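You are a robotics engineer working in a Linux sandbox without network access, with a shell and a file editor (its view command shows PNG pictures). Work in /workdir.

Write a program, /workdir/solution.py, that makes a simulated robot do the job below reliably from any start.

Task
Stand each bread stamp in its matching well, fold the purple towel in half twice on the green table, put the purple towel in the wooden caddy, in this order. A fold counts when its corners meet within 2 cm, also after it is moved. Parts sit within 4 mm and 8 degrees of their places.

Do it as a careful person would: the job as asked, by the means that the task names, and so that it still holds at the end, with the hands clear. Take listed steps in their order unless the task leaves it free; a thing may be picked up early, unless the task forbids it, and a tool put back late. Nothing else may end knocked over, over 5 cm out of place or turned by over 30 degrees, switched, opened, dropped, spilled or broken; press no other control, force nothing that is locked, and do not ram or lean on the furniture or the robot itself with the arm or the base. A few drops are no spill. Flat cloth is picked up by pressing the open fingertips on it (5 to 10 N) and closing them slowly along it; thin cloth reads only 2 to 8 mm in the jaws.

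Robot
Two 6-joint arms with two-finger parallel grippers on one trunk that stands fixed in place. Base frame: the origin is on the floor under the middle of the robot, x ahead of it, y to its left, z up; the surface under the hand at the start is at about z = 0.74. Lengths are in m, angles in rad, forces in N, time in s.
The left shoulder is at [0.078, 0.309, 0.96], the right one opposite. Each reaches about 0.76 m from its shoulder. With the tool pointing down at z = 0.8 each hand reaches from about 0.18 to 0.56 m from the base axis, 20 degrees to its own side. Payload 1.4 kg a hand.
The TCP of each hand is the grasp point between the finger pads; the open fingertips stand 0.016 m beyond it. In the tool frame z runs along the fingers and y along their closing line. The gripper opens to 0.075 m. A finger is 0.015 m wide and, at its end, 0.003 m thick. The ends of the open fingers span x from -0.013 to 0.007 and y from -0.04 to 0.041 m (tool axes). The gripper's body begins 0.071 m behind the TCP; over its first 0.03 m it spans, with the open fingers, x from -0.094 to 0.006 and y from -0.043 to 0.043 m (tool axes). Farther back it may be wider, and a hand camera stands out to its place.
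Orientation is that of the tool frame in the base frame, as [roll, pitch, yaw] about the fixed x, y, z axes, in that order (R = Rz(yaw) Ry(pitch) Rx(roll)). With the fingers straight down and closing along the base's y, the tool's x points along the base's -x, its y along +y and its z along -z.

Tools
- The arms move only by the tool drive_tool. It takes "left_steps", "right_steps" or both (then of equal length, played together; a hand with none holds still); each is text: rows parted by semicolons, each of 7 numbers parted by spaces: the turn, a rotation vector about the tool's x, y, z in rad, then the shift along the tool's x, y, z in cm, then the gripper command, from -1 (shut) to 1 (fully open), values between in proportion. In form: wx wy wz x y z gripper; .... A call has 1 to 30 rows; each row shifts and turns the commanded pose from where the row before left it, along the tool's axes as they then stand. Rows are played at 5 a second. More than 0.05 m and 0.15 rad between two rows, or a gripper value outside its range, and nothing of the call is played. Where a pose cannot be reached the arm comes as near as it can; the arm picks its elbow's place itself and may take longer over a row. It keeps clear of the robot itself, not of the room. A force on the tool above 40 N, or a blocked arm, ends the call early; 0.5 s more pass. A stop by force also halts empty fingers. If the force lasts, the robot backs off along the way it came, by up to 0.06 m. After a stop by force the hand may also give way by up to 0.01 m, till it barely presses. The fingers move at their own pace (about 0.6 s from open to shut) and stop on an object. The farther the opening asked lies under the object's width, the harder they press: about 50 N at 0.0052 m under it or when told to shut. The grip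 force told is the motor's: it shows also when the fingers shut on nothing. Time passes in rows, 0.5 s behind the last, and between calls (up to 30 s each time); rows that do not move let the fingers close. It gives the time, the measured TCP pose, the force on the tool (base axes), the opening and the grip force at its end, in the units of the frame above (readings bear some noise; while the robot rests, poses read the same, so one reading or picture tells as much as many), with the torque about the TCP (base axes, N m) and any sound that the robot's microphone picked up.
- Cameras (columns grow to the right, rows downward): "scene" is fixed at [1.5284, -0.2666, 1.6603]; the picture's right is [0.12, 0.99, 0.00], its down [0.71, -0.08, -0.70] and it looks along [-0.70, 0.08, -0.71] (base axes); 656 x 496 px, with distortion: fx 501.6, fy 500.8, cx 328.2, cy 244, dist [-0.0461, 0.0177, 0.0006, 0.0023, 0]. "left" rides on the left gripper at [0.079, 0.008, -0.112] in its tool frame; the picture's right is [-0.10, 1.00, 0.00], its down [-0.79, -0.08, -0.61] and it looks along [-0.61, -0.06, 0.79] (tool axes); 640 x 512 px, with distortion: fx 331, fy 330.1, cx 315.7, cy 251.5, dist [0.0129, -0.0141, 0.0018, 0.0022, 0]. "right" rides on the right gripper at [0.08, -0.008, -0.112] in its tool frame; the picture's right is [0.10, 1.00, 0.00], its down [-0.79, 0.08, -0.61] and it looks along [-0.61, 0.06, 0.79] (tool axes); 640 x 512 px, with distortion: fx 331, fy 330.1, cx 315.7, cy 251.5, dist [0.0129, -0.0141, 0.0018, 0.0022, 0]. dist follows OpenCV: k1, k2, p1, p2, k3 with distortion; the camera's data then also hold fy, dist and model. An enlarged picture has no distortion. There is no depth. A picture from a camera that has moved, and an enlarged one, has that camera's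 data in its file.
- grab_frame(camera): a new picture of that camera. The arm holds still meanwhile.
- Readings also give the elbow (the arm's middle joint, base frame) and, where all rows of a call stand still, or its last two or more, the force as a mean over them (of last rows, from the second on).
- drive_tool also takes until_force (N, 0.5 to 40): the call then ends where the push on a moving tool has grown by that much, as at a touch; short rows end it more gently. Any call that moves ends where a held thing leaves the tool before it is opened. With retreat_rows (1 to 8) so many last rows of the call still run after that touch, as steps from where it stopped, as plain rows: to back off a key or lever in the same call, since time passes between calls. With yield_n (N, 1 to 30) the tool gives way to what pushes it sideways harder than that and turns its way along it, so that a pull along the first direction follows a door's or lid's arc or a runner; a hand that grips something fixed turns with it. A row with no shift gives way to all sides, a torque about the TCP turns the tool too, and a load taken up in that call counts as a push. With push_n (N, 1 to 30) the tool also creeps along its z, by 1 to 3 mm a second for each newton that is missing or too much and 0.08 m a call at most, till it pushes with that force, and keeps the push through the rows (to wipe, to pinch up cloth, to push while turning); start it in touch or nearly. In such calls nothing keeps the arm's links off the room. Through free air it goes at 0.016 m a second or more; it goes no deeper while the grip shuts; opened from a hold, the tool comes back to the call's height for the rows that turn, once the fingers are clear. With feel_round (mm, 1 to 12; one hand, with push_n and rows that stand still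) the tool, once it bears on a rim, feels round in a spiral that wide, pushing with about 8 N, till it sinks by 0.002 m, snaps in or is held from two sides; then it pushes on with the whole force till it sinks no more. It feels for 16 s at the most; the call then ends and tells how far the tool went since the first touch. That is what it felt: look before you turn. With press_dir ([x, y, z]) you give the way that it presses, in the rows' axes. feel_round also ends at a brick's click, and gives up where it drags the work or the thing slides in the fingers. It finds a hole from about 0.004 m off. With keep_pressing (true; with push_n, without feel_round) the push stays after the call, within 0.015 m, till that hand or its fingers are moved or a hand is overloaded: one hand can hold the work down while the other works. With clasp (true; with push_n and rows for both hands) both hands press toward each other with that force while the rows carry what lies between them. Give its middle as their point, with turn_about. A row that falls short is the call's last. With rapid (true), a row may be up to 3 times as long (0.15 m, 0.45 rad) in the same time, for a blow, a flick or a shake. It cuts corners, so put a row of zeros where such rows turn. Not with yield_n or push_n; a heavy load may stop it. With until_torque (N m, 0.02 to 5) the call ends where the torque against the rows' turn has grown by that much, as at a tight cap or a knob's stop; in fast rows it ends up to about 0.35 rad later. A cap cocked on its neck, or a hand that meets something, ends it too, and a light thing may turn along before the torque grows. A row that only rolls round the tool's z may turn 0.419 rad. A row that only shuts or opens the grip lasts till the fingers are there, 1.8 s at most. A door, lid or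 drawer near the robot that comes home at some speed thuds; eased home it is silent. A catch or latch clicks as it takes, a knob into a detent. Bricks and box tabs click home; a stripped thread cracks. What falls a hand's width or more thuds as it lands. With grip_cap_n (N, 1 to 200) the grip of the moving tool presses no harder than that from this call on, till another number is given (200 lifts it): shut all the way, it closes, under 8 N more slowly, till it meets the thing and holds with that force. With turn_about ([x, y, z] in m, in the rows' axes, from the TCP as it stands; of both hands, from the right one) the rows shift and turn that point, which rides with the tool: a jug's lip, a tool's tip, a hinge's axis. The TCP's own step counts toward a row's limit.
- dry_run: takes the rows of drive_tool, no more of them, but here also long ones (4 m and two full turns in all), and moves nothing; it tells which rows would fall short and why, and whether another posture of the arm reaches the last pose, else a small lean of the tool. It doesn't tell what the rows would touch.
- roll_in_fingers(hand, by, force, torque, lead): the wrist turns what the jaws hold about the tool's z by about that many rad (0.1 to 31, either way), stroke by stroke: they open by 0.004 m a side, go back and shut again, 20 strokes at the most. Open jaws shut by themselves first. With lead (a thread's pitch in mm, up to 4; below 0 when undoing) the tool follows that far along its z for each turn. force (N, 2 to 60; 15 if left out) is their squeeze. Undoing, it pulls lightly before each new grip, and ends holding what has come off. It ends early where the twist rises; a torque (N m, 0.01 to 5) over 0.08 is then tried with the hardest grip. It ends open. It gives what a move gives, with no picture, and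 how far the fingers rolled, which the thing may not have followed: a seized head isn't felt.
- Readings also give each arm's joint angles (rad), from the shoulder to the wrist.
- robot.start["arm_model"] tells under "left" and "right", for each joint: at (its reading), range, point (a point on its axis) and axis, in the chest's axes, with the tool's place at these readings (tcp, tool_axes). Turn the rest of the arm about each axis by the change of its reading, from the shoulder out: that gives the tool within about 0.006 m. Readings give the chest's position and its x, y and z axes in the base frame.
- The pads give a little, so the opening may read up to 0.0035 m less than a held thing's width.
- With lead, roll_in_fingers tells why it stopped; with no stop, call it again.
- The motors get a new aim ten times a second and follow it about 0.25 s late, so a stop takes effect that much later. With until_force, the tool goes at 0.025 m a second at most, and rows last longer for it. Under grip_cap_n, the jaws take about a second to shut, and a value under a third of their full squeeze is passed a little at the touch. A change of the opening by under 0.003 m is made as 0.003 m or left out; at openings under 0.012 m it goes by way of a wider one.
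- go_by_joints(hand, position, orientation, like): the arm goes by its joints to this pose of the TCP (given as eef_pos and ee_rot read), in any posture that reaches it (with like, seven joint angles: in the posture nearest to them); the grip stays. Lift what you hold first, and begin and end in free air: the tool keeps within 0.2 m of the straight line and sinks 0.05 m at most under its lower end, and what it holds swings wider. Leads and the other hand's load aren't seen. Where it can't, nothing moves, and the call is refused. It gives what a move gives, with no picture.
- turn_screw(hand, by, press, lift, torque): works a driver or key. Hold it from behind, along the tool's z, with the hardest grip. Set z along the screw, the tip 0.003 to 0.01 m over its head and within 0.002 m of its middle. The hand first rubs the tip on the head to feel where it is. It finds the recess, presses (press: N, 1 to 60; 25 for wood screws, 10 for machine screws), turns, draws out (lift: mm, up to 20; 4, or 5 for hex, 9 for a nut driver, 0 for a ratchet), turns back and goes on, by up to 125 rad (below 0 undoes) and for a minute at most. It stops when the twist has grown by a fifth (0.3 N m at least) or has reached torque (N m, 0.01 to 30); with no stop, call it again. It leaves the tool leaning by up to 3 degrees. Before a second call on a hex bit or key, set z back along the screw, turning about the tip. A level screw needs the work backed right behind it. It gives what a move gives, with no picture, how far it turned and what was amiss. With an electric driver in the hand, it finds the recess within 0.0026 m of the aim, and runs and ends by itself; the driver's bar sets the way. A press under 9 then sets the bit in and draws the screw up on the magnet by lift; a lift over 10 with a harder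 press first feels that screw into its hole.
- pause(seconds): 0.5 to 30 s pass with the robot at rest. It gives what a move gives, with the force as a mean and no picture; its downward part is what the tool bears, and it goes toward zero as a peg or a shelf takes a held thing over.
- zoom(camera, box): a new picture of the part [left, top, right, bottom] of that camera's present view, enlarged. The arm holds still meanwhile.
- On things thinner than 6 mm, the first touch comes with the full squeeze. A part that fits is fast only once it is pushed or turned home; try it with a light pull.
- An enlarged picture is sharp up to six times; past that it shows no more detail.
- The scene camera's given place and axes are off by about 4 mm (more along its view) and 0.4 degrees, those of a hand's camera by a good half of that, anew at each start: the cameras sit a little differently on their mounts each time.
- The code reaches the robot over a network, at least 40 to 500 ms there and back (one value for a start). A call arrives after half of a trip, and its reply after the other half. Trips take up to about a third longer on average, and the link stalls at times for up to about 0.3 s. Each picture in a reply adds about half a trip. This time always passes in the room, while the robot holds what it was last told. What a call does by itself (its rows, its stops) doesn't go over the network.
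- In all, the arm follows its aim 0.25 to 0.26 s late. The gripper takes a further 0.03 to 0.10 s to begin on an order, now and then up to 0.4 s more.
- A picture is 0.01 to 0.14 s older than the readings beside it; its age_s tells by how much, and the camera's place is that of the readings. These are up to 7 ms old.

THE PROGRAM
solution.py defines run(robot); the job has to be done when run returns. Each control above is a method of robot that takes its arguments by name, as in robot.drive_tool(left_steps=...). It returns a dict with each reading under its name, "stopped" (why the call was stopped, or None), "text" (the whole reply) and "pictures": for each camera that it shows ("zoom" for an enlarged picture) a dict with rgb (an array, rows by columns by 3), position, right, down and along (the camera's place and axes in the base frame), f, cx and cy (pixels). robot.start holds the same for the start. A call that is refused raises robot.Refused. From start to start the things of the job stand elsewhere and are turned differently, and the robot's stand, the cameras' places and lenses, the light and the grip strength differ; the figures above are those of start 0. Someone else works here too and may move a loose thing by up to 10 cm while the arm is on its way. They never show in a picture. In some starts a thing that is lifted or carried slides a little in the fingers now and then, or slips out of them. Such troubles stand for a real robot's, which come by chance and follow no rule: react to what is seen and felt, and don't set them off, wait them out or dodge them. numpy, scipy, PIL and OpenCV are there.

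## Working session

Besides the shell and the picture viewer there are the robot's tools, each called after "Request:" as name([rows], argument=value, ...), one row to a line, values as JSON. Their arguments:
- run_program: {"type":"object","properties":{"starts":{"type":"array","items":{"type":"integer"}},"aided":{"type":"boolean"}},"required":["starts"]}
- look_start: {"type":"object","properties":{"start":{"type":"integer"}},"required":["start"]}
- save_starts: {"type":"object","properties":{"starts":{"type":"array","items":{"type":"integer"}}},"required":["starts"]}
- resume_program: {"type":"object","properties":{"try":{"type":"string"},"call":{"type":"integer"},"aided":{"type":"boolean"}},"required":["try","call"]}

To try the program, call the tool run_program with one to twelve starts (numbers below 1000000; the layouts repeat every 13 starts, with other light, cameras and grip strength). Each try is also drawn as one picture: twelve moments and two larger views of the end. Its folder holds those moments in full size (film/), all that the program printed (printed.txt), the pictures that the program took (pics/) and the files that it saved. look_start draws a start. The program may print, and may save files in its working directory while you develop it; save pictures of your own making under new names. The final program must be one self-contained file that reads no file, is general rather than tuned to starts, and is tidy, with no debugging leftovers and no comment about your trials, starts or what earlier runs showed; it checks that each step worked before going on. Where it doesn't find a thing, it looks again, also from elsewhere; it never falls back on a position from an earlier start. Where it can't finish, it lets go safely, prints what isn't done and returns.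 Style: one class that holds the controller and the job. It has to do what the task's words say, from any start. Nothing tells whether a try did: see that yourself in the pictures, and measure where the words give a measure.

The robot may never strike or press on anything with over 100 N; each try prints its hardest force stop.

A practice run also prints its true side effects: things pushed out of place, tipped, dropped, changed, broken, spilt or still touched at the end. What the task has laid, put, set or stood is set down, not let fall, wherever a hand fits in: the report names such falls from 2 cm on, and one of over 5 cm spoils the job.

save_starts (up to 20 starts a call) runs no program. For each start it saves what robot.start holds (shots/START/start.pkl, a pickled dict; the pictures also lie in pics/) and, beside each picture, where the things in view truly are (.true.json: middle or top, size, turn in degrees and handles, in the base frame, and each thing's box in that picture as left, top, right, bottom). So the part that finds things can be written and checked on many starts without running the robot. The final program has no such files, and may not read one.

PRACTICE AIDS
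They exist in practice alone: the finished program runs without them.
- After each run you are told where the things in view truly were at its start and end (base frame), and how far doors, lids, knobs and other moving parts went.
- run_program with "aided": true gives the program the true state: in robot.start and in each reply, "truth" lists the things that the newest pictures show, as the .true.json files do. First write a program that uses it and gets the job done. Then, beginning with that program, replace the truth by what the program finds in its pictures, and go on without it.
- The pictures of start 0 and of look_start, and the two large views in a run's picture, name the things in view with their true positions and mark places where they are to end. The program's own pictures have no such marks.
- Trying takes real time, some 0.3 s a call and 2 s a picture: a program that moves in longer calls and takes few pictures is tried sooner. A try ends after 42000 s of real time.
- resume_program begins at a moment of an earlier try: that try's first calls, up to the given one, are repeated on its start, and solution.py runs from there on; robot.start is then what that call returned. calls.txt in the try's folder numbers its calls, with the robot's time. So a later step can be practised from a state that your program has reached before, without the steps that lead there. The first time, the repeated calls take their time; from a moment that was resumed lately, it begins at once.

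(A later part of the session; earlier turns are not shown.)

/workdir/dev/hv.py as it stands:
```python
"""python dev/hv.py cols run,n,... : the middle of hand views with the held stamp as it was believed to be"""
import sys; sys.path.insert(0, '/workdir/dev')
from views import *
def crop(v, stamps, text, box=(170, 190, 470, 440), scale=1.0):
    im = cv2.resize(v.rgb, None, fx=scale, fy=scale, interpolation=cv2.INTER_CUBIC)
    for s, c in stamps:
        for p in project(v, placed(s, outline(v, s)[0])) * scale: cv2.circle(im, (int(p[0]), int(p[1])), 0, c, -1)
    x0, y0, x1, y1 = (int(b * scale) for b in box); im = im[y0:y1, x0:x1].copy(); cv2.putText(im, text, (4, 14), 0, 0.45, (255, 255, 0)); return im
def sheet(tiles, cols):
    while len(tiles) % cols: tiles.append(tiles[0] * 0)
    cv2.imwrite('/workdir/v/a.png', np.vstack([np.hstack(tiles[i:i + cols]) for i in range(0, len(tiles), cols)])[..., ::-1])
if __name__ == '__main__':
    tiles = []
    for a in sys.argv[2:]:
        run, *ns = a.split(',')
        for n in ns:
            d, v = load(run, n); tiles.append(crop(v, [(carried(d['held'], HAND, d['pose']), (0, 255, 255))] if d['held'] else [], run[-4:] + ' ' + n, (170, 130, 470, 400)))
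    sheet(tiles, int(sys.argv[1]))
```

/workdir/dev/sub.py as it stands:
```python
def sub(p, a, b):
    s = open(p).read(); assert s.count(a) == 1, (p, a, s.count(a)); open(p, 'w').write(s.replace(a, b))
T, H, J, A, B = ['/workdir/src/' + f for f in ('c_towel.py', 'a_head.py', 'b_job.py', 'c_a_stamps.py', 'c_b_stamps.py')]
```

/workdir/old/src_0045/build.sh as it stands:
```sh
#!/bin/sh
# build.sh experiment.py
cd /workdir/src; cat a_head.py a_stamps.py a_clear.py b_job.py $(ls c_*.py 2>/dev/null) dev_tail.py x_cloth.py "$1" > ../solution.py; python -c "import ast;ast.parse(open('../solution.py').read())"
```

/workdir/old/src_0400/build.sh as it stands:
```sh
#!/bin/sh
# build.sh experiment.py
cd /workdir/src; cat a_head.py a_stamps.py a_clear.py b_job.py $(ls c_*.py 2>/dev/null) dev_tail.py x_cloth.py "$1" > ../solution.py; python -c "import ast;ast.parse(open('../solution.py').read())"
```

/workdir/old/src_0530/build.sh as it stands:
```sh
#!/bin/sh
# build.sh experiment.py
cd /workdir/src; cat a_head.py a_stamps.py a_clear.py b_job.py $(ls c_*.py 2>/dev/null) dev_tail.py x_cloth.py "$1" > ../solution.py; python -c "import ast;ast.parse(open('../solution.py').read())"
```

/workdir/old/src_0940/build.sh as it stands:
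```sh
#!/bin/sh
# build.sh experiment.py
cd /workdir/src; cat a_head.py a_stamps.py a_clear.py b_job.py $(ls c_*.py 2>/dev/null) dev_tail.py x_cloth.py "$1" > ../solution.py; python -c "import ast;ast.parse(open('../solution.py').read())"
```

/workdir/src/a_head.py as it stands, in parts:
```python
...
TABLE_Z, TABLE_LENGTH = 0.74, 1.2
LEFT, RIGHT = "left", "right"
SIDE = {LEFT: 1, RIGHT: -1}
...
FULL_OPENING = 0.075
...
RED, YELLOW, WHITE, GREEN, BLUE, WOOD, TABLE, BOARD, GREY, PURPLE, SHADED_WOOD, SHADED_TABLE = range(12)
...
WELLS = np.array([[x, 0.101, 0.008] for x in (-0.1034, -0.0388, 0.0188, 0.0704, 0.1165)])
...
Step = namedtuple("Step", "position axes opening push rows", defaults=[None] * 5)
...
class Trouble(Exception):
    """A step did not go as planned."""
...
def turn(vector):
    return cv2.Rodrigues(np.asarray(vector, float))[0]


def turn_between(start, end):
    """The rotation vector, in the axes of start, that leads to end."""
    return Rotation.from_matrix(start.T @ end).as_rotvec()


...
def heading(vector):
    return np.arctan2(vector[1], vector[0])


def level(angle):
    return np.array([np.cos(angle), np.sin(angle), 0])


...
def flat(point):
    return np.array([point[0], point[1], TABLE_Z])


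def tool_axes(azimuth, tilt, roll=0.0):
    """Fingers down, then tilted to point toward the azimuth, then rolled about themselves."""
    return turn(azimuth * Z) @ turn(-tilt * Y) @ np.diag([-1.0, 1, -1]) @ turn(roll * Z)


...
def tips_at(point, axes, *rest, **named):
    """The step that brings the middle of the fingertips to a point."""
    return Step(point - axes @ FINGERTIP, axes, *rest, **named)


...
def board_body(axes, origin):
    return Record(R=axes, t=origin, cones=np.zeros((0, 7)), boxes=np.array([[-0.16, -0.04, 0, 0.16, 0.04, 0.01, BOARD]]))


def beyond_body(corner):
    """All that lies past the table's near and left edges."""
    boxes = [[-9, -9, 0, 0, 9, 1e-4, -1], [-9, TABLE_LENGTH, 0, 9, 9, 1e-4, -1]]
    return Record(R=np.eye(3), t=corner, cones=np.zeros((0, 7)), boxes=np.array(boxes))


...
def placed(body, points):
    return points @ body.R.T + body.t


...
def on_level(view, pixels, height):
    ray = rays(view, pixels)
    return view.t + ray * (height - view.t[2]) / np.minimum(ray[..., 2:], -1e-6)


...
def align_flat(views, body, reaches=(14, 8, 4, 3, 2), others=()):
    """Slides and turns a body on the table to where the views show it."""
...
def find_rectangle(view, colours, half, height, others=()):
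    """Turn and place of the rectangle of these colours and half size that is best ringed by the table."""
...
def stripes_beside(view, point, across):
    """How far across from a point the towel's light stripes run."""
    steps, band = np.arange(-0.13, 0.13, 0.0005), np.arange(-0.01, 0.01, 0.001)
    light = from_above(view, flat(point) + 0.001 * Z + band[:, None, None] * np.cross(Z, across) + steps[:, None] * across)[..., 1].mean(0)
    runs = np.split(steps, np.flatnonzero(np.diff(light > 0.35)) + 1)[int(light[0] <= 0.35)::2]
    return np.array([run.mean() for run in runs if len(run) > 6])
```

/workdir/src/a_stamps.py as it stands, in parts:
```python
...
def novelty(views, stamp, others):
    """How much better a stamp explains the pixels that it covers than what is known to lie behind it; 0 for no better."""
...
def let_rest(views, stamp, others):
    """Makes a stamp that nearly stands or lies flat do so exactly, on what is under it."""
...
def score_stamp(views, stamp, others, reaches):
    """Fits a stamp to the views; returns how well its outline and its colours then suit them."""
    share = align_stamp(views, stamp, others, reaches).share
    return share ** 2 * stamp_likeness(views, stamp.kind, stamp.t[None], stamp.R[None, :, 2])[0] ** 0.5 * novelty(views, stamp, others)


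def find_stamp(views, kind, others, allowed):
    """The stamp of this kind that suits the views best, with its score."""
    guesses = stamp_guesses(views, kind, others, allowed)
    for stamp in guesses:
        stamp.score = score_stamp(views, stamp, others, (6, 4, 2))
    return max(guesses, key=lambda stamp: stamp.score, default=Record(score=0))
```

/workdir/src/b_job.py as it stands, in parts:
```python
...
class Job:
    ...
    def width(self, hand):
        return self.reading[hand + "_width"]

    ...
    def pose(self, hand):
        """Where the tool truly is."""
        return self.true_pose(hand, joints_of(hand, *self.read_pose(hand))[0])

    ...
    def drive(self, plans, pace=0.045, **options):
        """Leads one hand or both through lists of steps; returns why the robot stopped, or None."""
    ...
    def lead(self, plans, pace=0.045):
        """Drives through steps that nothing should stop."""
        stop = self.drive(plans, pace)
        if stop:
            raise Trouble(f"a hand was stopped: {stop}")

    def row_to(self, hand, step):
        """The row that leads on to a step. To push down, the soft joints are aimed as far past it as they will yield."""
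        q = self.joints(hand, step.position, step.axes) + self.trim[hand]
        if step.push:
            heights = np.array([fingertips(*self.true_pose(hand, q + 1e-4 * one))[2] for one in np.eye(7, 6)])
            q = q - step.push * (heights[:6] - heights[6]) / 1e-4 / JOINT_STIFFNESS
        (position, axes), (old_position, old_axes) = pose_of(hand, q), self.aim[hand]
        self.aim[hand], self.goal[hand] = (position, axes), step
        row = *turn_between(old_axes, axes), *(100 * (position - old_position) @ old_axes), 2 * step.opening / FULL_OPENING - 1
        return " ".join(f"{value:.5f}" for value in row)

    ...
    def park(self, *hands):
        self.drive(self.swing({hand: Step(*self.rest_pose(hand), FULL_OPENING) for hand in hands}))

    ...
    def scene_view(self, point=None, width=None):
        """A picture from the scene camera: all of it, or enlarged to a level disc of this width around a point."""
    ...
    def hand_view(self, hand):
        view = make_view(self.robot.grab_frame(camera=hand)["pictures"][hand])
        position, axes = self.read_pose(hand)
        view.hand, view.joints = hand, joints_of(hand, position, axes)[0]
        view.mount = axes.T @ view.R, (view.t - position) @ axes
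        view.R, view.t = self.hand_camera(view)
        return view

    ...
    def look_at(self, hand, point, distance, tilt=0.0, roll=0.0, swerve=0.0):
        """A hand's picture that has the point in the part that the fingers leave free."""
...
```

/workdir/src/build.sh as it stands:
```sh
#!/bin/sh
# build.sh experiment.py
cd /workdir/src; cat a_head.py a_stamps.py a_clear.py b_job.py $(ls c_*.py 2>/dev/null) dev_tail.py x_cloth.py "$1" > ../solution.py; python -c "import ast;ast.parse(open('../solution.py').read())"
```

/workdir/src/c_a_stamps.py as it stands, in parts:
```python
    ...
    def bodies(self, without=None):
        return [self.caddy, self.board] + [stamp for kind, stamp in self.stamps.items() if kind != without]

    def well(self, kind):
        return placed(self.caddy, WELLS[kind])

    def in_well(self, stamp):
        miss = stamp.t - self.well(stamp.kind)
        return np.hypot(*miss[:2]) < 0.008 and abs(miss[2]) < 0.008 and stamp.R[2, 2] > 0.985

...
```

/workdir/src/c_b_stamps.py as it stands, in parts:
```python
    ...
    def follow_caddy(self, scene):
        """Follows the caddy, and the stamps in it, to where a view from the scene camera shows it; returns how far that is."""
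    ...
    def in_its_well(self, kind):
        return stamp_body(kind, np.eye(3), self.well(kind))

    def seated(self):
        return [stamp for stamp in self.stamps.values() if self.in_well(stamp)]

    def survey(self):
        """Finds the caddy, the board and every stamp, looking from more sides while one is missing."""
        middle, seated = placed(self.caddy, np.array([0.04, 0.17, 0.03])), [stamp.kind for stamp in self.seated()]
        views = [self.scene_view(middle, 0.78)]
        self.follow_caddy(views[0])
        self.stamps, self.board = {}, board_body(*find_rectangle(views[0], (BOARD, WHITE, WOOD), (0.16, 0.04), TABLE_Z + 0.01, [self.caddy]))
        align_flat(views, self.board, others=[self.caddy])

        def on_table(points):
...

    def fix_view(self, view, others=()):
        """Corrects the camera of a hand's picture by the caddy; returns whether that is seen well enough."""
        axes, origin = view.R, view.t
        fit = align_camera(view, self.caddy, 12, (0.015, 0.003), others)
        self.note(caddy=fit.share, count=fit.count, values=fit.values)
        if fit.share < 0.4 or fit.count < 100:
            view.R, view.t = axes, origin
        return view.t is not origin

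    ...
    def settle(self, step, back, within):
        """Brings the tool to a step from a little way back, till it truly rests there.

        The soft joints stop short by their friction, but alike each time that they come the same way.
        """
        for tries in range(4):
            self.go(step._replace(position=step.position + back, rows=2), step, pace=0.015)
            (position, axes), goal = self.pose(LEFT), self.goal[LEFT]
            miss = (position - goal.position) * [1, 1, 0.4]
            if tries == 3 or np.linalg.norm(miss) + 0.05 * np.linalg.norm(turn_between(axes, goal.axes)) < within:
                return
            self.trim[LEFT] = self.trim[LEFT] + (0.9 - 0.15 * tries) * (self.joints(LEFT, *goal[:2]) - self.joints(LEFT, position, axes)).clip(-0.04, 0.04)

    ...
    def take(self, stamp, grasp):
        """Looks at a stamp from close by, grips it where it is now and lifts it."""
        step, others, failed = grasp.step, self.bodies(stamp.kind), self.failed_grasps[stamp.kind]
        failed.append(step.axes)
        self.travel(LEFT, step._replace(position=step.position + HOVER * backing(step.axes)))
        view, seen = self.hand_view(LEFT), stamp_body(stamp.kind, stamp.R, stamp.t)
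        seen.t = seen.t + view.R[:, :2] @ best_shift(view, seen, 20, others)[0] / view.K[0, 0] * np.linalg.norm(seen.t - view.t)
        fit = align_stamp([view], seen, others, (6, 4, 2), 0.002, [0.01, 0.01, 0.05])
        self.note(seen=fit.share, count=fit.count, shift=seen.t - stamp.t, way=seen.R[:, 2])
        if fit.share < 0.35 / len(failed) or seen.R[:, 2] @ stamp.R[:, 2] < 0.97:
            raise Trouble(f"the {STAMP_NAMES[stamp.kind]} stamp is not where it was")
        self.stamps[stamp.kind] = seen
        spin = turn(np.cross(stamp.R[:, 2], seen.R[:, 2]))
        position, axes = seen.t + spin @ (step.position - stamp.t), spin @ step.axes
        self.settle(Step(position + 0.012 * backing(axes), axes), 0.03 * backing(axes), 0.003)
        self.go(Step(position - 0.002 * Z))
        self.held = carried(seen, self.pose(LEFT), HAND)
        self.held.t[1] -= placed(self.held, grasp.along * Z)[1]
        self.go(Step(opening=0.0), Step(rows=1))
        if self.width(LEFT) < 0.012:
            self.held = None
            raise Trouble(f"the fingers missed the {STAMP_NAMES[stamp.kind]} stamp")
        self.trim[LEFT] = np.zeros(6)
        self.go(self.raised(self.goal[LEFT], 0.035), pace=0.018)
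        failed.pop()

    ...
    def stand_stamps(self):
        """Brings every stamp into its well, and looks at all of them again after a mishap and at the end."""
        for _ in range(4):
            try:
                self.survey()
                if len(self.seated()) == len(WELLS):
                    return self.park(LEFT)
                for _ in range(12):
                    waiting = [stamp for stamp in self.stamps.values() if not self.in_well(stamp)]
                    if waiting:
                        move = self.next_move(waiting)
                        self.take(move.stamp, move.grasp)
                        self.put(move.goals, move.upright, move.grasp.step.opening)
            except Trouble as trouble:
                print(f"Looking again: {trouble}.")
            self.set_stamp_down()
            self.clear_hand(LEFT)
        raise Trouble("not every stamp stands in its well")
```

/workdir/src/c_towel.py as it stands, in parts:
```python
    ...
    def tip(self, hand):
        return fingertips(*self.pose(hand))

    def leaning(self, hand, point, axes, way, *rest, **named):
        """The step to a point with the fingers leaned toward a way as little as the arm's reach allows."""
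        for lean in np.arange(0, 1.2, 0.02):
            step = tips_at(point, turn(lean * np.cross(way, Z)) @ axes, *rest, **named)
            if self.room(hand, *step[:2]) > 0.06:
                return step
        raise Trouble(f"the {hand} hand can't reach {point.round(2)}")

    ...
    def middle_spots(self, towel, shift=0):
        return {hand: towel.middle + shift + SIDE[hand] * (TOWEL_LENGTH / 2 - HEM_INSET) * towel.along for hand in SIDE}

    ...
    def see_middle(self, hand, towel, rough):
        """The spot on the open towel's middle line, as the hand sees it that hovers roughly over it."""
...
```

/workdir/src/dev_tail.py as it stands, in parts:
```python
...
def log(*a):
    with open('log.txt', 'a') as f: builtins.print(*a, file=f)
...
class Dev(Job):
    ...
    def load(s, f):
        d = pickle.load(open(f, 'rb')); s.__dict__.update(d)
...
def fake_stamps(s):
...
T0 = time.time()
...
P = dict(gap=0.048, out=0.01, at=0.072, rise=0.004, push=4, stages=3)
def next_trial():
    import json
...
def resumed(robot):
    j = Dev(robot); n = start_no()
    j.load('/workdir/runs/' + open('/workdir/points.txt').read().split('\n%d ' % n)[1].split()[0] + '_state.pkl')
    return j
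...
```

```bash
cd /workdir; cat > /tmp/ed.py <<'EOF'
exec(open('/workdir/dev/sub.py').read())
s=open(B).read()
a=s.index("    def survey(self):"); b=s.index("    def fix_view(")
s=s[:a]+'''    def within_search(self, points):
        """Whether these points lie over the part of the table where a stamp can be."""
        x, y, _ = np.moveaxis(points - self.table_corner, -1, 0)
        return (x > 0) & (x < 0.62) & (y > TABLE_LENGTH - 0.7) & (y < TABLE_LENGTH)

    def survey(self):
        """Finds the caddy, the board and every stamp; while one is missing, it looks from more sides and at what may be it."""
        self.park(LEFT)
        views = [self.scene_view(placed(self.caddy, np.array([0.04, 0.17, 0.03])), 0.78)]
        self.follow_caddy(views[0])
        self.board = board_body(*find_rectangle(views[0], (BOARD, WHITE, WOOD), (0.16, 0.04), TABLE_Z + 0.01, [self.caddy]))
        align_flat(views, self.board, others=[self.caddy])
        seated, self.stamps, doubtful = self.seated(), {}, []
        for beside, swerve, least in ((0.15, 1.2, 0.3), (0.15, -0.6, 0.3), (0.3, 0.4, 0.25), (0.05, 1.2, 0.2), (0.2, 0, 0.13)):
            point = max(doubtful, key=lambda stamp: stamp.score).t if doubtful else placed(self.caddy, beside * Y)
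            with suppress(Trouble):
                views.append(self.look_at(LEFT, flat(point) + 0.03 * Z, 0.36, 0.4, swerve=swerve))
                self.fix_view(views[-1], seated)
            doubtful = self.pick_out(views, least)
            if len(self.stamps) == len(WELLS):
                break

    def pick_out(self, views, least):
        """Notes the missing stamps that the views show in their wells, or elsewhere with this score; returns the doubtful finds."""
        for view in views:
            view.chance[:WOOD] *= self.within_search(on_level(view, np.indices(view.image.shape[1::-1], float).T, TABLE_Z + 0.03))
        doubtful = []
        for kind in (RED, BLUE, GREEN, WHITE, YELLOW):
            if kind not in self.stamps:
                at_home, others = self.in_its_well(kind), [*self.bodies(), beyond_body(self.table_corner)]
                score, stamp = score_stamp(views, at_home, others, (3, 2)), find_stamp(views, kind, others, self.within_search)
                self.note(kind=kind, score=stamp.score, seated=score, off=at_home.t - self.well(kind))
                if score > max(0.09, 0.4 * stamp.score) and self.in_well(at_home):
                    self.stamps[kind] = self.in_its_well(kind)
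                elif stamp.score > least:
                    let_rest(views, stamp, others)
                    self.stamps[kind] = stamp
                elif stamp.score > 0.06:
                    doubtful.append(stamp)
        return doubtful

'''+s[b:]
open(B,'w').write(s)
sub(B, '''        self.note(seen=fit.share, count=fit.count, shift=seen.t - stamp.t, way=seen.R[:, 2])
        if fit.share < 0.35 / len(failed) or seen.R[:, 2] @ stamp.R[:, 2] < 0.97:''',
'''        self.note(seen=fit.share, count=fit.count, shift=seen.t - stamp.t, way=seen.R[:, 2], novel=novelty([view], seen, others))
        if fit.share < 0.35 / len(failed) or seen.R[:, 2] @ stamp.R[:, 2] < 0.97 or novelty([view], seen, others) < 0.1:''')
sub(B, '''            if tries == 3 or np.linalg.norm(miss) + 0.05 * np.linalg.norm(turn_between(axes, goal.axes)) < within:
                return
''', '''            if tries and np.linalg.norm(miss) > 0.01:
                raise Trouble("something is in the left hand's way")
            if tries == 3 or np.linalg.norm(miss) + 0.05 * np.linalg.norm(turn_between(axes, goal.axes)) < within:
                return
''')
sub(J, '''        self.aim[hand], self.goal[hand] = (position, axes), step
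        row = *turn_between(old_axes, axes), *(100 * (position - old_position) @ old_axes), 2 * step.opening / FULL_OPENING - 1
''', '''        spin, shift = turn_between(old_axes, axes), position - old_position
        part = 1 / max(1, np.linalg.norm(spin) / 0.149, np.linalg.norm(shift) / 0.049)
        self.aim[hand], self.goal[hand] = (old_position + part * shift, old_axes @ turn(part * spin)), step
        row = *(part * spin), *(100 * part * shift @ old_axes), 2 * step.opening / FULL_OPENING - 1
''')
sub(B, "                    return self.park(LEFT)", "                    return self.park(LEFT)")
EOF
python /tmp/ed.py; grep -h "settle" runs/{071,073,075,116,117}_*/log.txt | awk '{print $2}' | sort | uniq -c; cat src/e80.py; ls src | tr '\n' ' '
```

```text
     38 1
     10 2
      5 3
      2 4
def run(robot):
    j = Dev(robot); j.verbose = 1; j.run(); log('real', time.time() - T0)
a_clear.py a_head.py a_stamps.py b_job.py build.sh c_a_stamps.py c_b_stamps.py c_towel.py cl.sh dev_tail.py e66.py e80.py e81.py e82.py e83.py e84.py e85.py e86.py e87.py e88.py e89.py e90.py f.sh g.sh l.sh last.sh release.py res.sh st.sh x_cloth.py 
```

```bash
cd /workdir; sed -i 's/if tries and np.linalg.norm(miss) > 0.01:/if tries > 1 and np.linalg.norm(miss) > 0.01:/' src/c_b_stamps.py; awk '/===== fold_lengthwise/,/===== fold_across/' runs/157_start1013/log.txt | grep -v "routes\|stops so far: .$" | cut -c1-175 | head -60; for r in 157_start1003 157_start1005 157_start1006 157_start1012; do echo $r; awk '/===== fold_lengthwise/,/===== fold_across/' runs/$r/log.txt | grep " up \| w \[" | cut -c1-140; done
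```

```text
===== fold_lengthwise 149 t 254.0 real 948
  note #150 lean 3.1416
  note #150 slide [ 0.  0. -1.] jaws [-0.1975  0.9803  0.    ] shift [0.     0.1257 0.    ] angle 0
  note #156 lean 0.34
  note #158 across 0.0041 along -0.0109 stripes [-0.1062  0.0503  0.102 ]
  note #159 across -0.0074 along 0.0007 stripes [-0.1032 -0.053  -0.0025  0.046   0.0945]
  note #160 misses [[-0.0023  0.001   0.    ]
 [-0.0016 -0.0008  0.    ]]
  note #162 w [0.0019 0.    ] grip [40.3 38.5]
  TEXT 163 stopped in row 3 (right hand): the held thing left the tool; the commanded pose is now the measured one
PRINT Stopped: a hand was stopped: stopped in row 3 (right hand): the held thing left the tool; the commanded pose is now the measured one.
  note #167 lean 0.24
  note #169 across 0.0081 along 0.0049 stripes [-0.1095 -0.0562  0.0468  0.1048]
  note #170 across -0.0063 along -0.0114 stripes [-0.0975 -0.0477  0.0013  0.048   0.097 ]
  note #171 misses [[-0.0006 -0.0009  0.    ]
 [-0.0022 -0.0009  0.    ]]
  note #173 w [0.0019 0.    ] grip [46.2 38.7]
  note #175 up [-0.0942 -0.0337  0.0205  0.0588  0.104 ] w 0.0019 lean 0.2274 room 0.1461
  note #177 across -0.0107 along -0.0156 stripes [-0.1015 -0.052  -0.0042  0.0473  0.0935]
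  note #178 misses [[-0.0025  0.0009  0.    ]]
  note #180 w [0.] grip [14.]
  note #183 across -0.0186 along -0.001 stripes [-0.0865 -0.0112  0.0855  0.1318]
  note #184 misses [[-0.0028  0.0022  0.    ]]
  note #186 w [0.0015] grip [49.8]
  note #188 up [-0.1175 -0.068  -0.019   0.012   0.0523  0.0873] w 0.0015 lean 0.0225 room 0.6395
  note #190 across -0.0104 along 0.0003 stripes [-0.1228 -0.074  -0.0025  0.048   0.0945]
  note #191 misses [[-0.0031  0.0018  0.    ]]
  note #193 w [0.0019] grip [49.8]
  note #195 w [0.0019 0.0019] grip [45.5 50.7]
===== fold_across 198 t 358.9 real 1812
157_start1003
  note #131 w [0.0022 0.    ] grip [32.9 37.1]
  note #133 up [-0.0875 -0.0372  0.03    0.082 ] w 0.0022 lean 0.1561 room 0.1428
  note #138 w [0.0016] grip [33.1]
  note #140 up [-0.0882 -0.0385  0.0005  0.0293  0.0638  0.111 ] w 0.0016 lean 0.0102 room 0.8497
  note #141 w [0.0022 0.0014] grip [32.7 33.4]
157_start1005
  note #117 w [0.002 0.002] grip [34.9 34.6]
  note #119 up [-0.0892 -0.0375 -0.003   0.0245  0.0748  0.1258] w 0.0019 lean 0.3399 room 0.089
  note #120 up [-0.084  -0.0352  0.024   0.0713  0.1203] w 0.002 lean 0.0063 room 0.764
  note #121 w [0.0019 0.002 ] grip [34.5 34.3]
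157_start1006
  note #166 w [0.0019 0.0019] grip [32.9 33.9]
  note #168 up [-0.09    0.0268  0.0775  0.127 ] w 0.0019 lean 0.3598 room 0.0981
  note #169 up [-0.0832 -0.0347  0.024   0.071   0.119 ] w 0.0019 lean 0.0129 room 0.5618
  note #170 w [0.0019 0.0019] grip [33.2 33.6]
157_start1012
  note #142 w [0.0021 0.0021] grip [36.8 39.9]
  note #144 up [-0.0877 -0.037   0.0008  0.028   0.078   0.1275] w 0.0021 lean 0.3586 room 0.1129
  note #145 up [-0.084  -0.0347  0.0243  0.0728  0.1223] w 0.0021 lean 0.0095 room 0.7811
  note #146 w [0.0021 0.0021] grip [37.  40.3]
```

```bash
cd /workdir; for r in $(ls -d runs/1[3-5]*); do x=$(grep -A2 "misses" $r/log.txt 2>/dev/null | grep " w \[.*grip" | sed 's/.* w \[\([^]]*\)\].*/\1/' | tr '\n' '|'); [ -n "$x" ] && echo "$(basename $r) $x"; done | tr -s ' ' | awk '{printf "%s; ", $0} END {print ""}' | sed 's/0\.00//g; s/_start/:/g'; cat src/e66.py src/e88.py; cat points.txt
```

```text
130:1 21 21|; 131:1 23 21|; 132:1 21|; 135:1006 19 22|; 135:1007 19 23|; 138:1007 19 23|19 19|19 19|19 23|19 19|23 19|; 139:1005 2 22|; 139:1006 19 22|; 140:1001 19 19|; 140:1004 2 2|; 140:1005 22 22|; 140:1008 19 0. |19|21|; 140:1009 19 19|; 142:1001 19 19|; 142:1008 21 18|21|; 142:1010 19 22|; 142:1011 18 21|; 144:1005 22 22|; 145:1005 2 22|; 146:1005 2 22|; 147:1005 18 22|; 148:1005 2 22|; 149:1005 22 22|; 150:1005 22 22|; 151:1005 2 2|; 152:1005 22 22|; 156:1001 18 19|; 156:1003 22 2 |; 156:1005 2 2|; 156:1006 19 19|19|22|; 156:1012 21 21|; 156:1013 0. 0.|19 0. |19|; 157:1003 22 0. |16|; 157:1005 2 2|; 157:1006 19 19|; 157:1012 21 21|; 157:1013 19 0. |19 0. |0.|15|19|19 19|; 
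def _raw2(j, tag, p):
    if tag != 'RES B': return
    C = np.array(j.robot.truth['purple towel']['own_corners']) + j.off
    log(tag, '#%d' % j.robot.n, *((C - p) * 1000).round().astype(int), 'tip', ((j.tip(RIGHT) - p) * 1000).round())
Dev.raw = _raw2
def run(robot):
    j = Dev(robot); j.calibrate(); fake_stamps(j)
    for step in (j.fold_lengthwise, j.fold_across, j.stow_towel):
        log('=====', step.__name__, j.robot.n, 'real', round(time.time() - T0)); step()
    log('real', time.time() - T0)
def run(robot):
    j = resumed(robot); P.update(L=0.055, R=0.055, taut=0.005, yawL=0, yawR=0, dL=0, dR=0, twistL=0, twistR=0, pitchL=0); next_trial(); fake_stamps(j); self = j
    towel = j.find_towel(); spots = j.middle_spots(towel); axes = {h: j.middle_axes(h, towel, spots[h]) for h in SIDE}
    def at(hand, height, *rest, **named): return tips_at(spots[hand] + height * Z, axes[hand], *rest, **named)
    j.lead(j.swing({h: at(h, 0.03, 0.04) for h in SIDE}))
    for h in SIDE:
        k = h[0].upper(); spots[h] = j.see_middle(h, towel, spots[h]) + SIDE[h] * (0.055 - P[k]) * towel.along + P['d' + k] * towel.across
        axes[h] = j.middle_axes(h, Record(along=turn(P['yaw' + k] * Z) @ towel.along), spots[h])
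    j.pinch(list(SIDE), spots, axes); j.lead({h: [at(h, 0.02, push=0, rows=2)] for h in SIDE})
    for h in SIDE: log('RES', (stripes_beside(j.hand_view(h), j.tip(h), towel.across) * 1000).round().astype(int), j.width(h), round(np.arccos(-axes[h][2, 2]), 2))
    taut = np.linalg.norm(spots[LEFT] - spots[RIGHT]) / 2 + P['taut']; edge = flat([self.table_corner[0], self.caddy.t[1] - 0.41])
    def held(hand, ahead, height, *rest, **named):
        straight = turn(P['pitchL'] * (hand == LEFT) * Y) @ turn((P['twist' + hand[0].upper()] - heading(towel.across)) * Z) @ axes[hand]
        return self.leaning(hand, edge + [ahead, SIDE[hand] * taut - (P['L'] - P['R']) / 2, height], straight, -Y, *rest, **named)
    self.lead({hand: [held(hand, towel.middle[0] - edge[0] - 0.06, 0.13), held(hand, -0.03, 0.17), held(hand, -0.03, 0.05)] for hand in SIDE}, 0.03)
    self.lead({hand: [held(hand, 0.09, 0.035), held(hand, 0.16, 0.015), held(hand, 0.172, 0.012, 0.024, rows=2),
                      held(hand, 0.19, 0.012, rows=2), held(hand, 0.18, 0.065)] for hand in SIDE}, 0.02)
    j.scene_view(edge + [0.1, 0, 0], 0.55); t = j.robot.truth['purple towel']; C = np.array(t['own_corners'])
    log('RES', *((C[[1, 2]] - C[[0, 3]]) * 1000).round().astype(int), t['top_z'], 'real', round(time.time() - T0))

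9 111_start9/021
1 128_start1/009
6 092_start6/035
1004 117_start1004/173
13 116_start13/172
1007 135_start1007/138
1001 142_start1001/081
1005 140_start1005/026
1013 157_start1013/103
```

```bash
cd /workdir; awk '/===== fold_lengthwise/,/===== fold_across/' runs/156_start1013/log.txt | grep -v "routes\|stops so far: .$" | cut -c1-150 | head -24; ls runs/156_start1013/*.pkl | sed 's/.*\///; s/_state.pkl//' | head -32 | tr '\n' ' '; sed -n 27,36p runs/156_start1013/calls.txt
```

```text
===== fold_lengthwise 20 real 125
TOWEL flat #21 [[0.58, -0.149, 0.741], [0.269, -0.211, 0.742], [0.357, -0.593, 0.663], [0.666, -0.597, 0.728]] 1-0, 2-3 [-311  -62    1] [-309    4  -
   found [ 0.4736 -0.4072  0.74  ] [ 0.468  -0.3875  0.7185] 0.2004806126703226 True
  note #21 lean 3.1416
  note #21 slide [ 0.  0. -1.] jaws [-0.1991  0.98    0.    ] shift [0.     0.1259 0.    ] angle 0
TOWEL flat #27 [[0.583, -0.021, 0.741], [0.272, -0.084, 0.742], [0.36, -0.537, 0.741], [0.671, -0.475, 0.741]] 1-0, 2-3 [-311  -63    1] [-311  -62   
   found [ 0.4734 -0.2794  0.74  ] [ 0.4715 -0.2792  0.7413] 0.18579125268713692 True
  note #27 lean 0.34
  note #29 across 0.0038 along -0.0079 stripes [-0.108  -0.058   0.0493  0.101 ]
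  note #30 across -0.0051 along -0.0097 stripes [-0.1017 -0.0515 -0.001   0.0478  0.0965]
  note #31 misses [[-0.0007  0.0004  0.    ]
 [-0.0022 -0.0011  0.    ]]
  note #33 w [0. 0.] grip [38.5 38.5]
  note #36 across -0.0097 along 0.0014 stripes [-0.1115 -0.065  -0.017   0.034   0.0853]
  note #37 across -0.0106 along -0.0199 stripes [-0.1047 -0.0545 -0.0055  0.0453  0.0913]
  note #38 misses [[ 0.0003 -0.0002  0.    ]
 [-0.0029 -0.0016  0.    ]]
  note #39 misses [[-0.0015  0.001   0.    ]
 [ 0.0012 -0.0005  0.    ]]
  note #41 w [0.0019 0.    ] grip [50.2 34.1]
  note #43 up [-0.0872  0.0298  0.081 ] w 0.0019 lean 0.3126 room 0.1117
  note #45 across -0.0107 along -0.0199 stripes [-0.0945 -0.0485 -0.0075  0.0885]
  note #46 misses [[-0.0034 -0.0004  0.    ]]
  note #47 misses [[ 0.001  -0.0016  0.    ]]
005 007 009 011 013 015 017 019 020 022 023 024 025 026 028 031 032 033 034 035 038 039 040 041 042 044 046 047 048 049 050 052 27 51.0 s zoom
28 55.8 s drive_tool
29 55.9 s grab_frame
30 56.1 s grab_frame
31 57.6 s drive_tool
32 61.9 s drive_tool
33 63.7 s drive_tool
34 64.9 s drive_tool
35 72.7 s drive_tool
36 72.7 s grab_frame
```

```bash
cd /workdir; sed -i 's#^1013 .*#1013 156_start1013/028#' points.txt; cat > src/e91.py <<'EOF'
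def run(robot):
    j = resumed(robot); P.update(push=7, mid=0.017, rows=6, wide=0.04, yaw=0.2, pics=0, cap=40, lean=0); next_trial(); fake_stamps(j); self = j
    towel = Record(middle=np.array([0.4734, -0.2794, 0.74]), across=level(0.1858), along=level(0.1858 + np.pi / 2)); spots = j.middle_spots(towel); axes = {}
    for h in SIDE:
        spots[h] = j.see_middle(h, towel, spots[h]); way = turn(P['yaw'] * Z) @ -towel.along
        axes[h] = j.leaning(h, spots[h] + 0.03 * Z - 0.004 * towel.along, turn(P['lean'] * (h == RIGHT) * np.cross(way, Z)) @ tool_axes(heading(way), 0), way).axes
    hands = list(SIDE); aims, misses = dict(spots), dict.fromkeys(hands, 0)
    def at(hand, height, *rest, **named): return tips_at(aims[hand] + height * Z, axes[hand], *rest, **named)
    def rep(tag):
        log('RES', tag, *[(h[0], ((j.tip(h) - spots[h]) @ np.array([towel.across, towel.along, Z]).T * 1000).round(1).tolist(), 'tilt', round(np.degrees(j.pose(h)[1][2, 1]), 1), j.reading[h + '_force'], j.width(h)) for h in hands])
        if P['pics']: [j.hand_view(h) for h in hands]
    for _ in range(3):
        aims = {hand: aims[hand] - misses[hand] for hand in hands}
        self.lead({hand: [at(hand, 0.015, P['wide'], 0), at(hand, 0.006), at(hand, -0.001, P['wide'], 4, 2)] for hand in hands})
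        misses = {hand: flat(self.tip(hand)) - spots[hand] for hand in hands}
        if max(abs(misses[hand] @ axes[hand][:, 1]) for hand in hands) < 0.0025: break
    rep('touch')
    self.drive({hand: [Step(opening=max(0.017, self.width(hand)), push=P['push']), at(hand, -0.001, P['mid'], rows=P['rows'])] for hand in hands}); rep('mid')
    self.drive({hand: [at(hand, -0.001, 0.0, P['push']), Step(rows=3)] for hand in hands}, grip_cap_n=P['cap']); rep('shut')
    j.drive({h: [at(h, 0.02, push=0, rows=2)] for h in SIDE})
    for h in SIDE: log('RES', (stripes_beside(j.hand_view(h), j.tip(h), towel.across) * 1000).round().astype(int), j.width(h))
    log('real', round(time.time() - T0))
EOF
sh src/build.sh e91.py; printf 'pics=1\n' > trials.txt
```

```text
(no output)
```

Request:
resume_program(try="156_start1013", call=28, aided=true)

```text
start 1013: the program ran to its end; ended at 72 s after 15 calls; force stops 0; side effects: bc towel is still touched; picture: runs/159_start1013/film.png
truly, at the start (base frame, m): wooden caddy middle [0.47, 0.14, 0.755], turned 90.0 degrees; smallest bread stamp middle [0.495, 0.346, 0.796], turned 87.0 degrees; small bread stamp middle [0.657, 0.445, 0.755], turned -15.0 degrees; medium bread stamp middle [0.348, 0.49, 0.757], turned 4.0 degrees; large bread stamp middle [0.435, 0.384, 0.796], turned 110.0 degrees; largest bread stamp middle [0.57, 0.37, 0.796], turned 2.0 degrees; purple towel middle [0.466, -0.408, 0.737], its own corners [[0.58, -0.149, 0.741], [0.269, -0.211, 0.742], [0.357, -0.593, 0.663], [0.666, -0.597, 0.728]], 94% lying open; green table top [0.67, 0.02, 0.74], turned 90.0 degrees; wooden caddy top [0.47, 0.104, 0.748], turned 90.0 degrees; stamp board middle [0.498, 0.346, 0.745],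 turned 87.0 degrees
truly, at the end (base frame, m): wooden caddy middle [0.47, 0.14, 0.755], turned 90.0 degrees; smallest bread stamp middle [0.495, 0.346, 0.796], turned 87.0 degrees; small bread stamp middle [0.657, 0.445, 0.755], turned -15.0 degrees; medium bread stamp middle [0.348, 0.49, 0.757], turned 4.0 degrees; large bread stamp middle [0.435, 0.384, 0.796], turned 110.0 degrees; largest bread stamp middle [0.57, 0.37, 0.796], turned 2.0 degrees; purple towel middle [0.476, -0.27, 0.743], its own corners [[0.533, -0.007, 0.745], [0.317, -0.067, 0.742], [0.375, -0.522, 0.741], [0.682, -0.444, 0.741]], 92% lying open; green table top [0.67, 0.02, 0.74], turned 90.0 degrees; wooden caddy top [0.47, 0.104, 0.748], turned 90.0 degrees
```

```bash
cd /workdir; grep "RES\|TRIAL\|real" runs/159_start1013/log.txt | sed 's/np.float64//g'; ls runs/159_start1013/*.view | sed 's/.*\///' | tr '\n' ' '; cat > dev/cv.py <<'EOF'
"""python dev/cv.py cols run,n,... : the fingers' part of hand views"""
from hv import *
tiles = []
for a in sys.argv[2:]:
    run, *ns = a.split(',')
    for n in ns: tiles.append(crop(load(run, n)[1], [], run[:3] + ' ' + n, (200, 130, 440, 310), 1.3))
sheet(tiles, int(sys.argv[1]))
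EOF
cd dev; python cv.py 4 159_start1013,4,7,10,13,5,8,11,14
```

```text
TRIAL pics=1
RES touch ('l', [-0.4, -0.2, 7.5], 'tilt', (-0.1), [-6.0, 6.5, 7.6], 0.0403) ('r', [2.3, -0.5, -3.6], 'tilt', (-0.3), [-5.7, 1.0, 4.5], 0.0403)
RES mid ('l', [-0.6, -1.8, 7.2], 'tilt', (-0.2), [0.8, -0.9, 9.4], 0.0155) ('r', [-0.4, -0.6, -4.0], 'tilt', (-0.8), [-1.2, -0.6, 4.4], 0.0159)
RES shut ('l', [0.2, -2.6, 7.2], 'tilt', (-0.2), [-1.1, 1.3, 9.5], 0.0019) ('r', [-0.8, -0.5, -4.0], 'tilt', (-0.8), [0.1, -0.4, 5.8], 0.0007)
RES [-128  -77  -27   19   64  116] 0.0019
RES [-89 -39   8  56 104] 0.0004
real 575
001_left.view 002_right.view 005_left.view 006_right.view 008_left.view 009_right.view 011_left.view 012_right.view 014_left.view 015_right.view Traceback (most recent call last):
  File "/workdir/dev/cv.py", line 6, in <module>
    for n in ns: tiles.append(crop(load(run, n)[1], [], run[:3] + ' ' + n, (200, 130, 440, 310), 1.3))
                                   ~~~~^^^^^^^^
  File "/workdir/dev/views.py", line 9, in load
    d = pickle.load(open(glob.glob('/workdir/runs/%s/%03d_*.view' % (run, int(n)))[0], 'rb'))
                         ~~~~~~~~~~~~~~~~~~~~~~~~~~~~~~~~~~~~~~~~~~~~~~~~~~~~~~~~~^^^
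IndexError: list index out of range
```

```bash
cd /workdir/dev; python cv.py 4 159_start1013,5,8,11,14,6,9,12,15; cat ../runs/159_start1013/calls.txt | tail -16 | tr '\n' ';'
```

```text
28 55.8 s drive_tool;29 55.9 s grab_frame;30 56.2 s grab_frame;31 57.8 s drive_tool;32 59.4 s drive_tool;33 59.5 s grab_frame;34 59.7 s grab_frame;35 63.1 s drive_tool;36 63.2 s grab_frame;37 63.4 s grab_frame;38 69.8 s drive_tool;39 69.8 s grab_frame;40 70.0 s grab_frame;41 71.5 s drive_tool;42 71.6 s grab_frame;43 71.8 s grab_frame;
```

View /workdir/v/a.png

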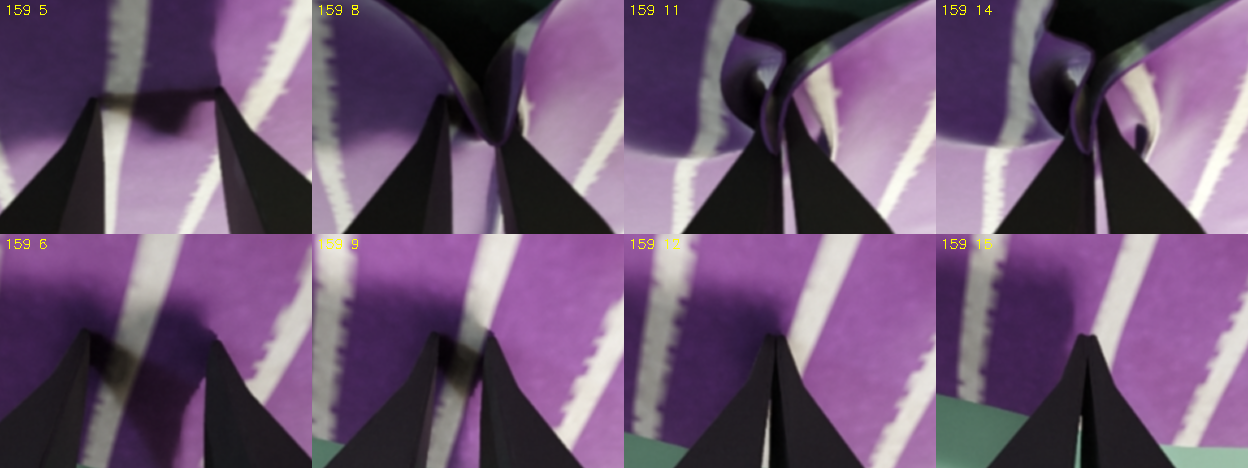

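```bash
cd /workdir; python - <<'EOF'
exec(open('/workdir/dev/sub.py').read())
E='/workdir/src/e91.py'
sub(E, "cap=40, lean=0)", "cap=40, lean=0, tilt=0, full=0)")
sub(E, "    hands = list(SIDE); aims", "    axes = {h: a @ turn(np.radians(P['tilt']) * X) for h, a in axes.items()}\n    hands = list(SIDE); aims")
sub(E, "    rep('touch')\n", "    aims = {h: flat(aims[h]) + (j.tip(h)[2] + 0.001 - TABLE_Z) * Z for h in hands}\n")
sub(E, "rep('mid')\n", "rep('mid')\n    if not P['full']: return [j.hand_view(h) for h in hands], log('real', round(time.time() - T0))\n")
EOF
sh src/build.sh e91.py; printf 'push=7\npush=10\npush=10,tilt=1.5\npush=10,tilt=-1.5\n' > trials.txt
```

```text
(no output)
```

Request:
resume_program(try="156_start1013", call=28)

```text
start 1013: the program ran to its end; ended at 62 s after 7 calls; force stops 0; side effects: bc towel is still touched; picture: runs/160_start1013/film.png
truly, at the start (base frame, m): wooden caddy middle [0.47, 0.14, 0.755], turned 90.0 degrees; smallest bread stamp middle [0.495, 0.346, 0.796], turned 87.0 degrees; small bread stamp middle [0.657, 0.445, 0.755], turned -15.0 degrees; medium bread stamp middle [0.348, 0.49, 0.757], turned 4.0 degrees; large bread stamp middle [0.435, 0.384, 0.796], turned 110.0 degrees; largest bread stamp middle [0.57, 0.37, 0.796], turned 2.0 degrees; purple towel middle [0.466, -0.408, 0.737], its own corners [[0.58, -0.149, 0.741], [0.269, -0.211, 0.742], [0.357, -0.593, 0.663], [0.666, -0.597, 0.728]], 94% lying open; green table top [0.67, 0.02, 0.74], turned 90.0 degrees; wooden caddy top [0.47, 0.104, 0.748], turned 90.0 degrees; stamp board middle [0.498, 0.346, 0.745], turned 87.0 degrees
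truly, at the end (base frame, m): wooden caddy middle [0.47, 0.14, 0.755], turned 90.0 degrees; smallest bread stamp middle [0.495, 0.346, 0.796], turned 87.0 degrees; small bread stamp middle [0.657, 0.445, 0.755], turned -15.0 degrees; medium bread stamp middle [0.348, 0.49, 0.757], turned 4.0 degrees; large bread stamp middle [0.435, 0.384, 0.796], turned 110.0 degrees; largest bread stamp middle [0.57, 0.37, 0.796], turned 2.0 degrees; purple towel middle [0.471, -0.279, 0.742], its own corners [[0.545, -0.016, 0.742], [0.29, -0.079, 0.742], [0.373, -0.532, 0.741], [0.674, -0.458, 0.741]], 95% lying open; green table top [0.67, 0.02, 0.74], turned 90.0 degrees; wooden caddy top [0.47, 0.104, 0.748], turned 90.0 degrees
```

Request:
resume_program(try="156_start1013", call=28)

```text
start 1013: the program ran to its end; ended at 62 s after 7 calls; force stops 0; side effects: bc towel is still touched; picture: runs/161_start1013/film.png
truly, at the start (base frame, m): wooden caddy middle [0.47, 0.14, 0.755], turned 90.0 degrees; smallest bread stamp middle [0.495, 0.346, 0.796], turned 87.0 degrees; small bread stamp middle [0.657, 0.445, 0.755], turned -15.0 degrees; medium bread stamp middle [0.348, 0.49, 0.757], turned 4.0 degrees; large bread stamp middle [0.435, 0.384, 0.796], turned 110.0 degrees; largest bread stamp middle [0.57, 0.37, 0.796], turned 2.0 degrees; purple towel middle [0.466, -0.408, 0.737], its own corners [[0.58, -0.149, 0.741], [0.269, -0.211, 0.742], [0.357, -0.593, 0.663], [0.666, -0.597, 0.728]], 94% lying open; green table top [0.67, 0.02, 0.74], turned 90.0 degrees; wooden caddy top [0.47, 0.104, 0.748], turned 90.0 degrees; stamp board middle [0.498, 0.346, 0.745], turned 87.0 degrees
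truly, at the end (base frame, m): wooden caddy middle [0.47, 0.14, 0.755], turned 90.0 degrees; smallest bread stamp middle [0.495, 0.346, 0.796], turned 87.0 degrees; small bread stamp middle [0.657, 0.445, 0.755], turned -15.0 degrees; medium bread stamp middle [0.348, 0.49, 0.757], turned 4.0 degrees; large bread stamp middle [0.435, 0.384, 0.796], turned 110.0 degrees; largest bread stamp middle [0.57, 0.37, 0.796], turned 2.0 degrees; purple towel middle [0.465, -0.283, 0.742], its own corners [[0.544, -0.022, 0.742], [0.282, -0.081, 0.742], [0.37, -0.534, 0.741], [0.66, -0.468, 0.741]], 94% lying open; green table top [0.67, 0.02, 0.74], turned 90.0 degrees; wooden caddy top [0.47, 0.104, 0.748], turned 90.0 degrees
```

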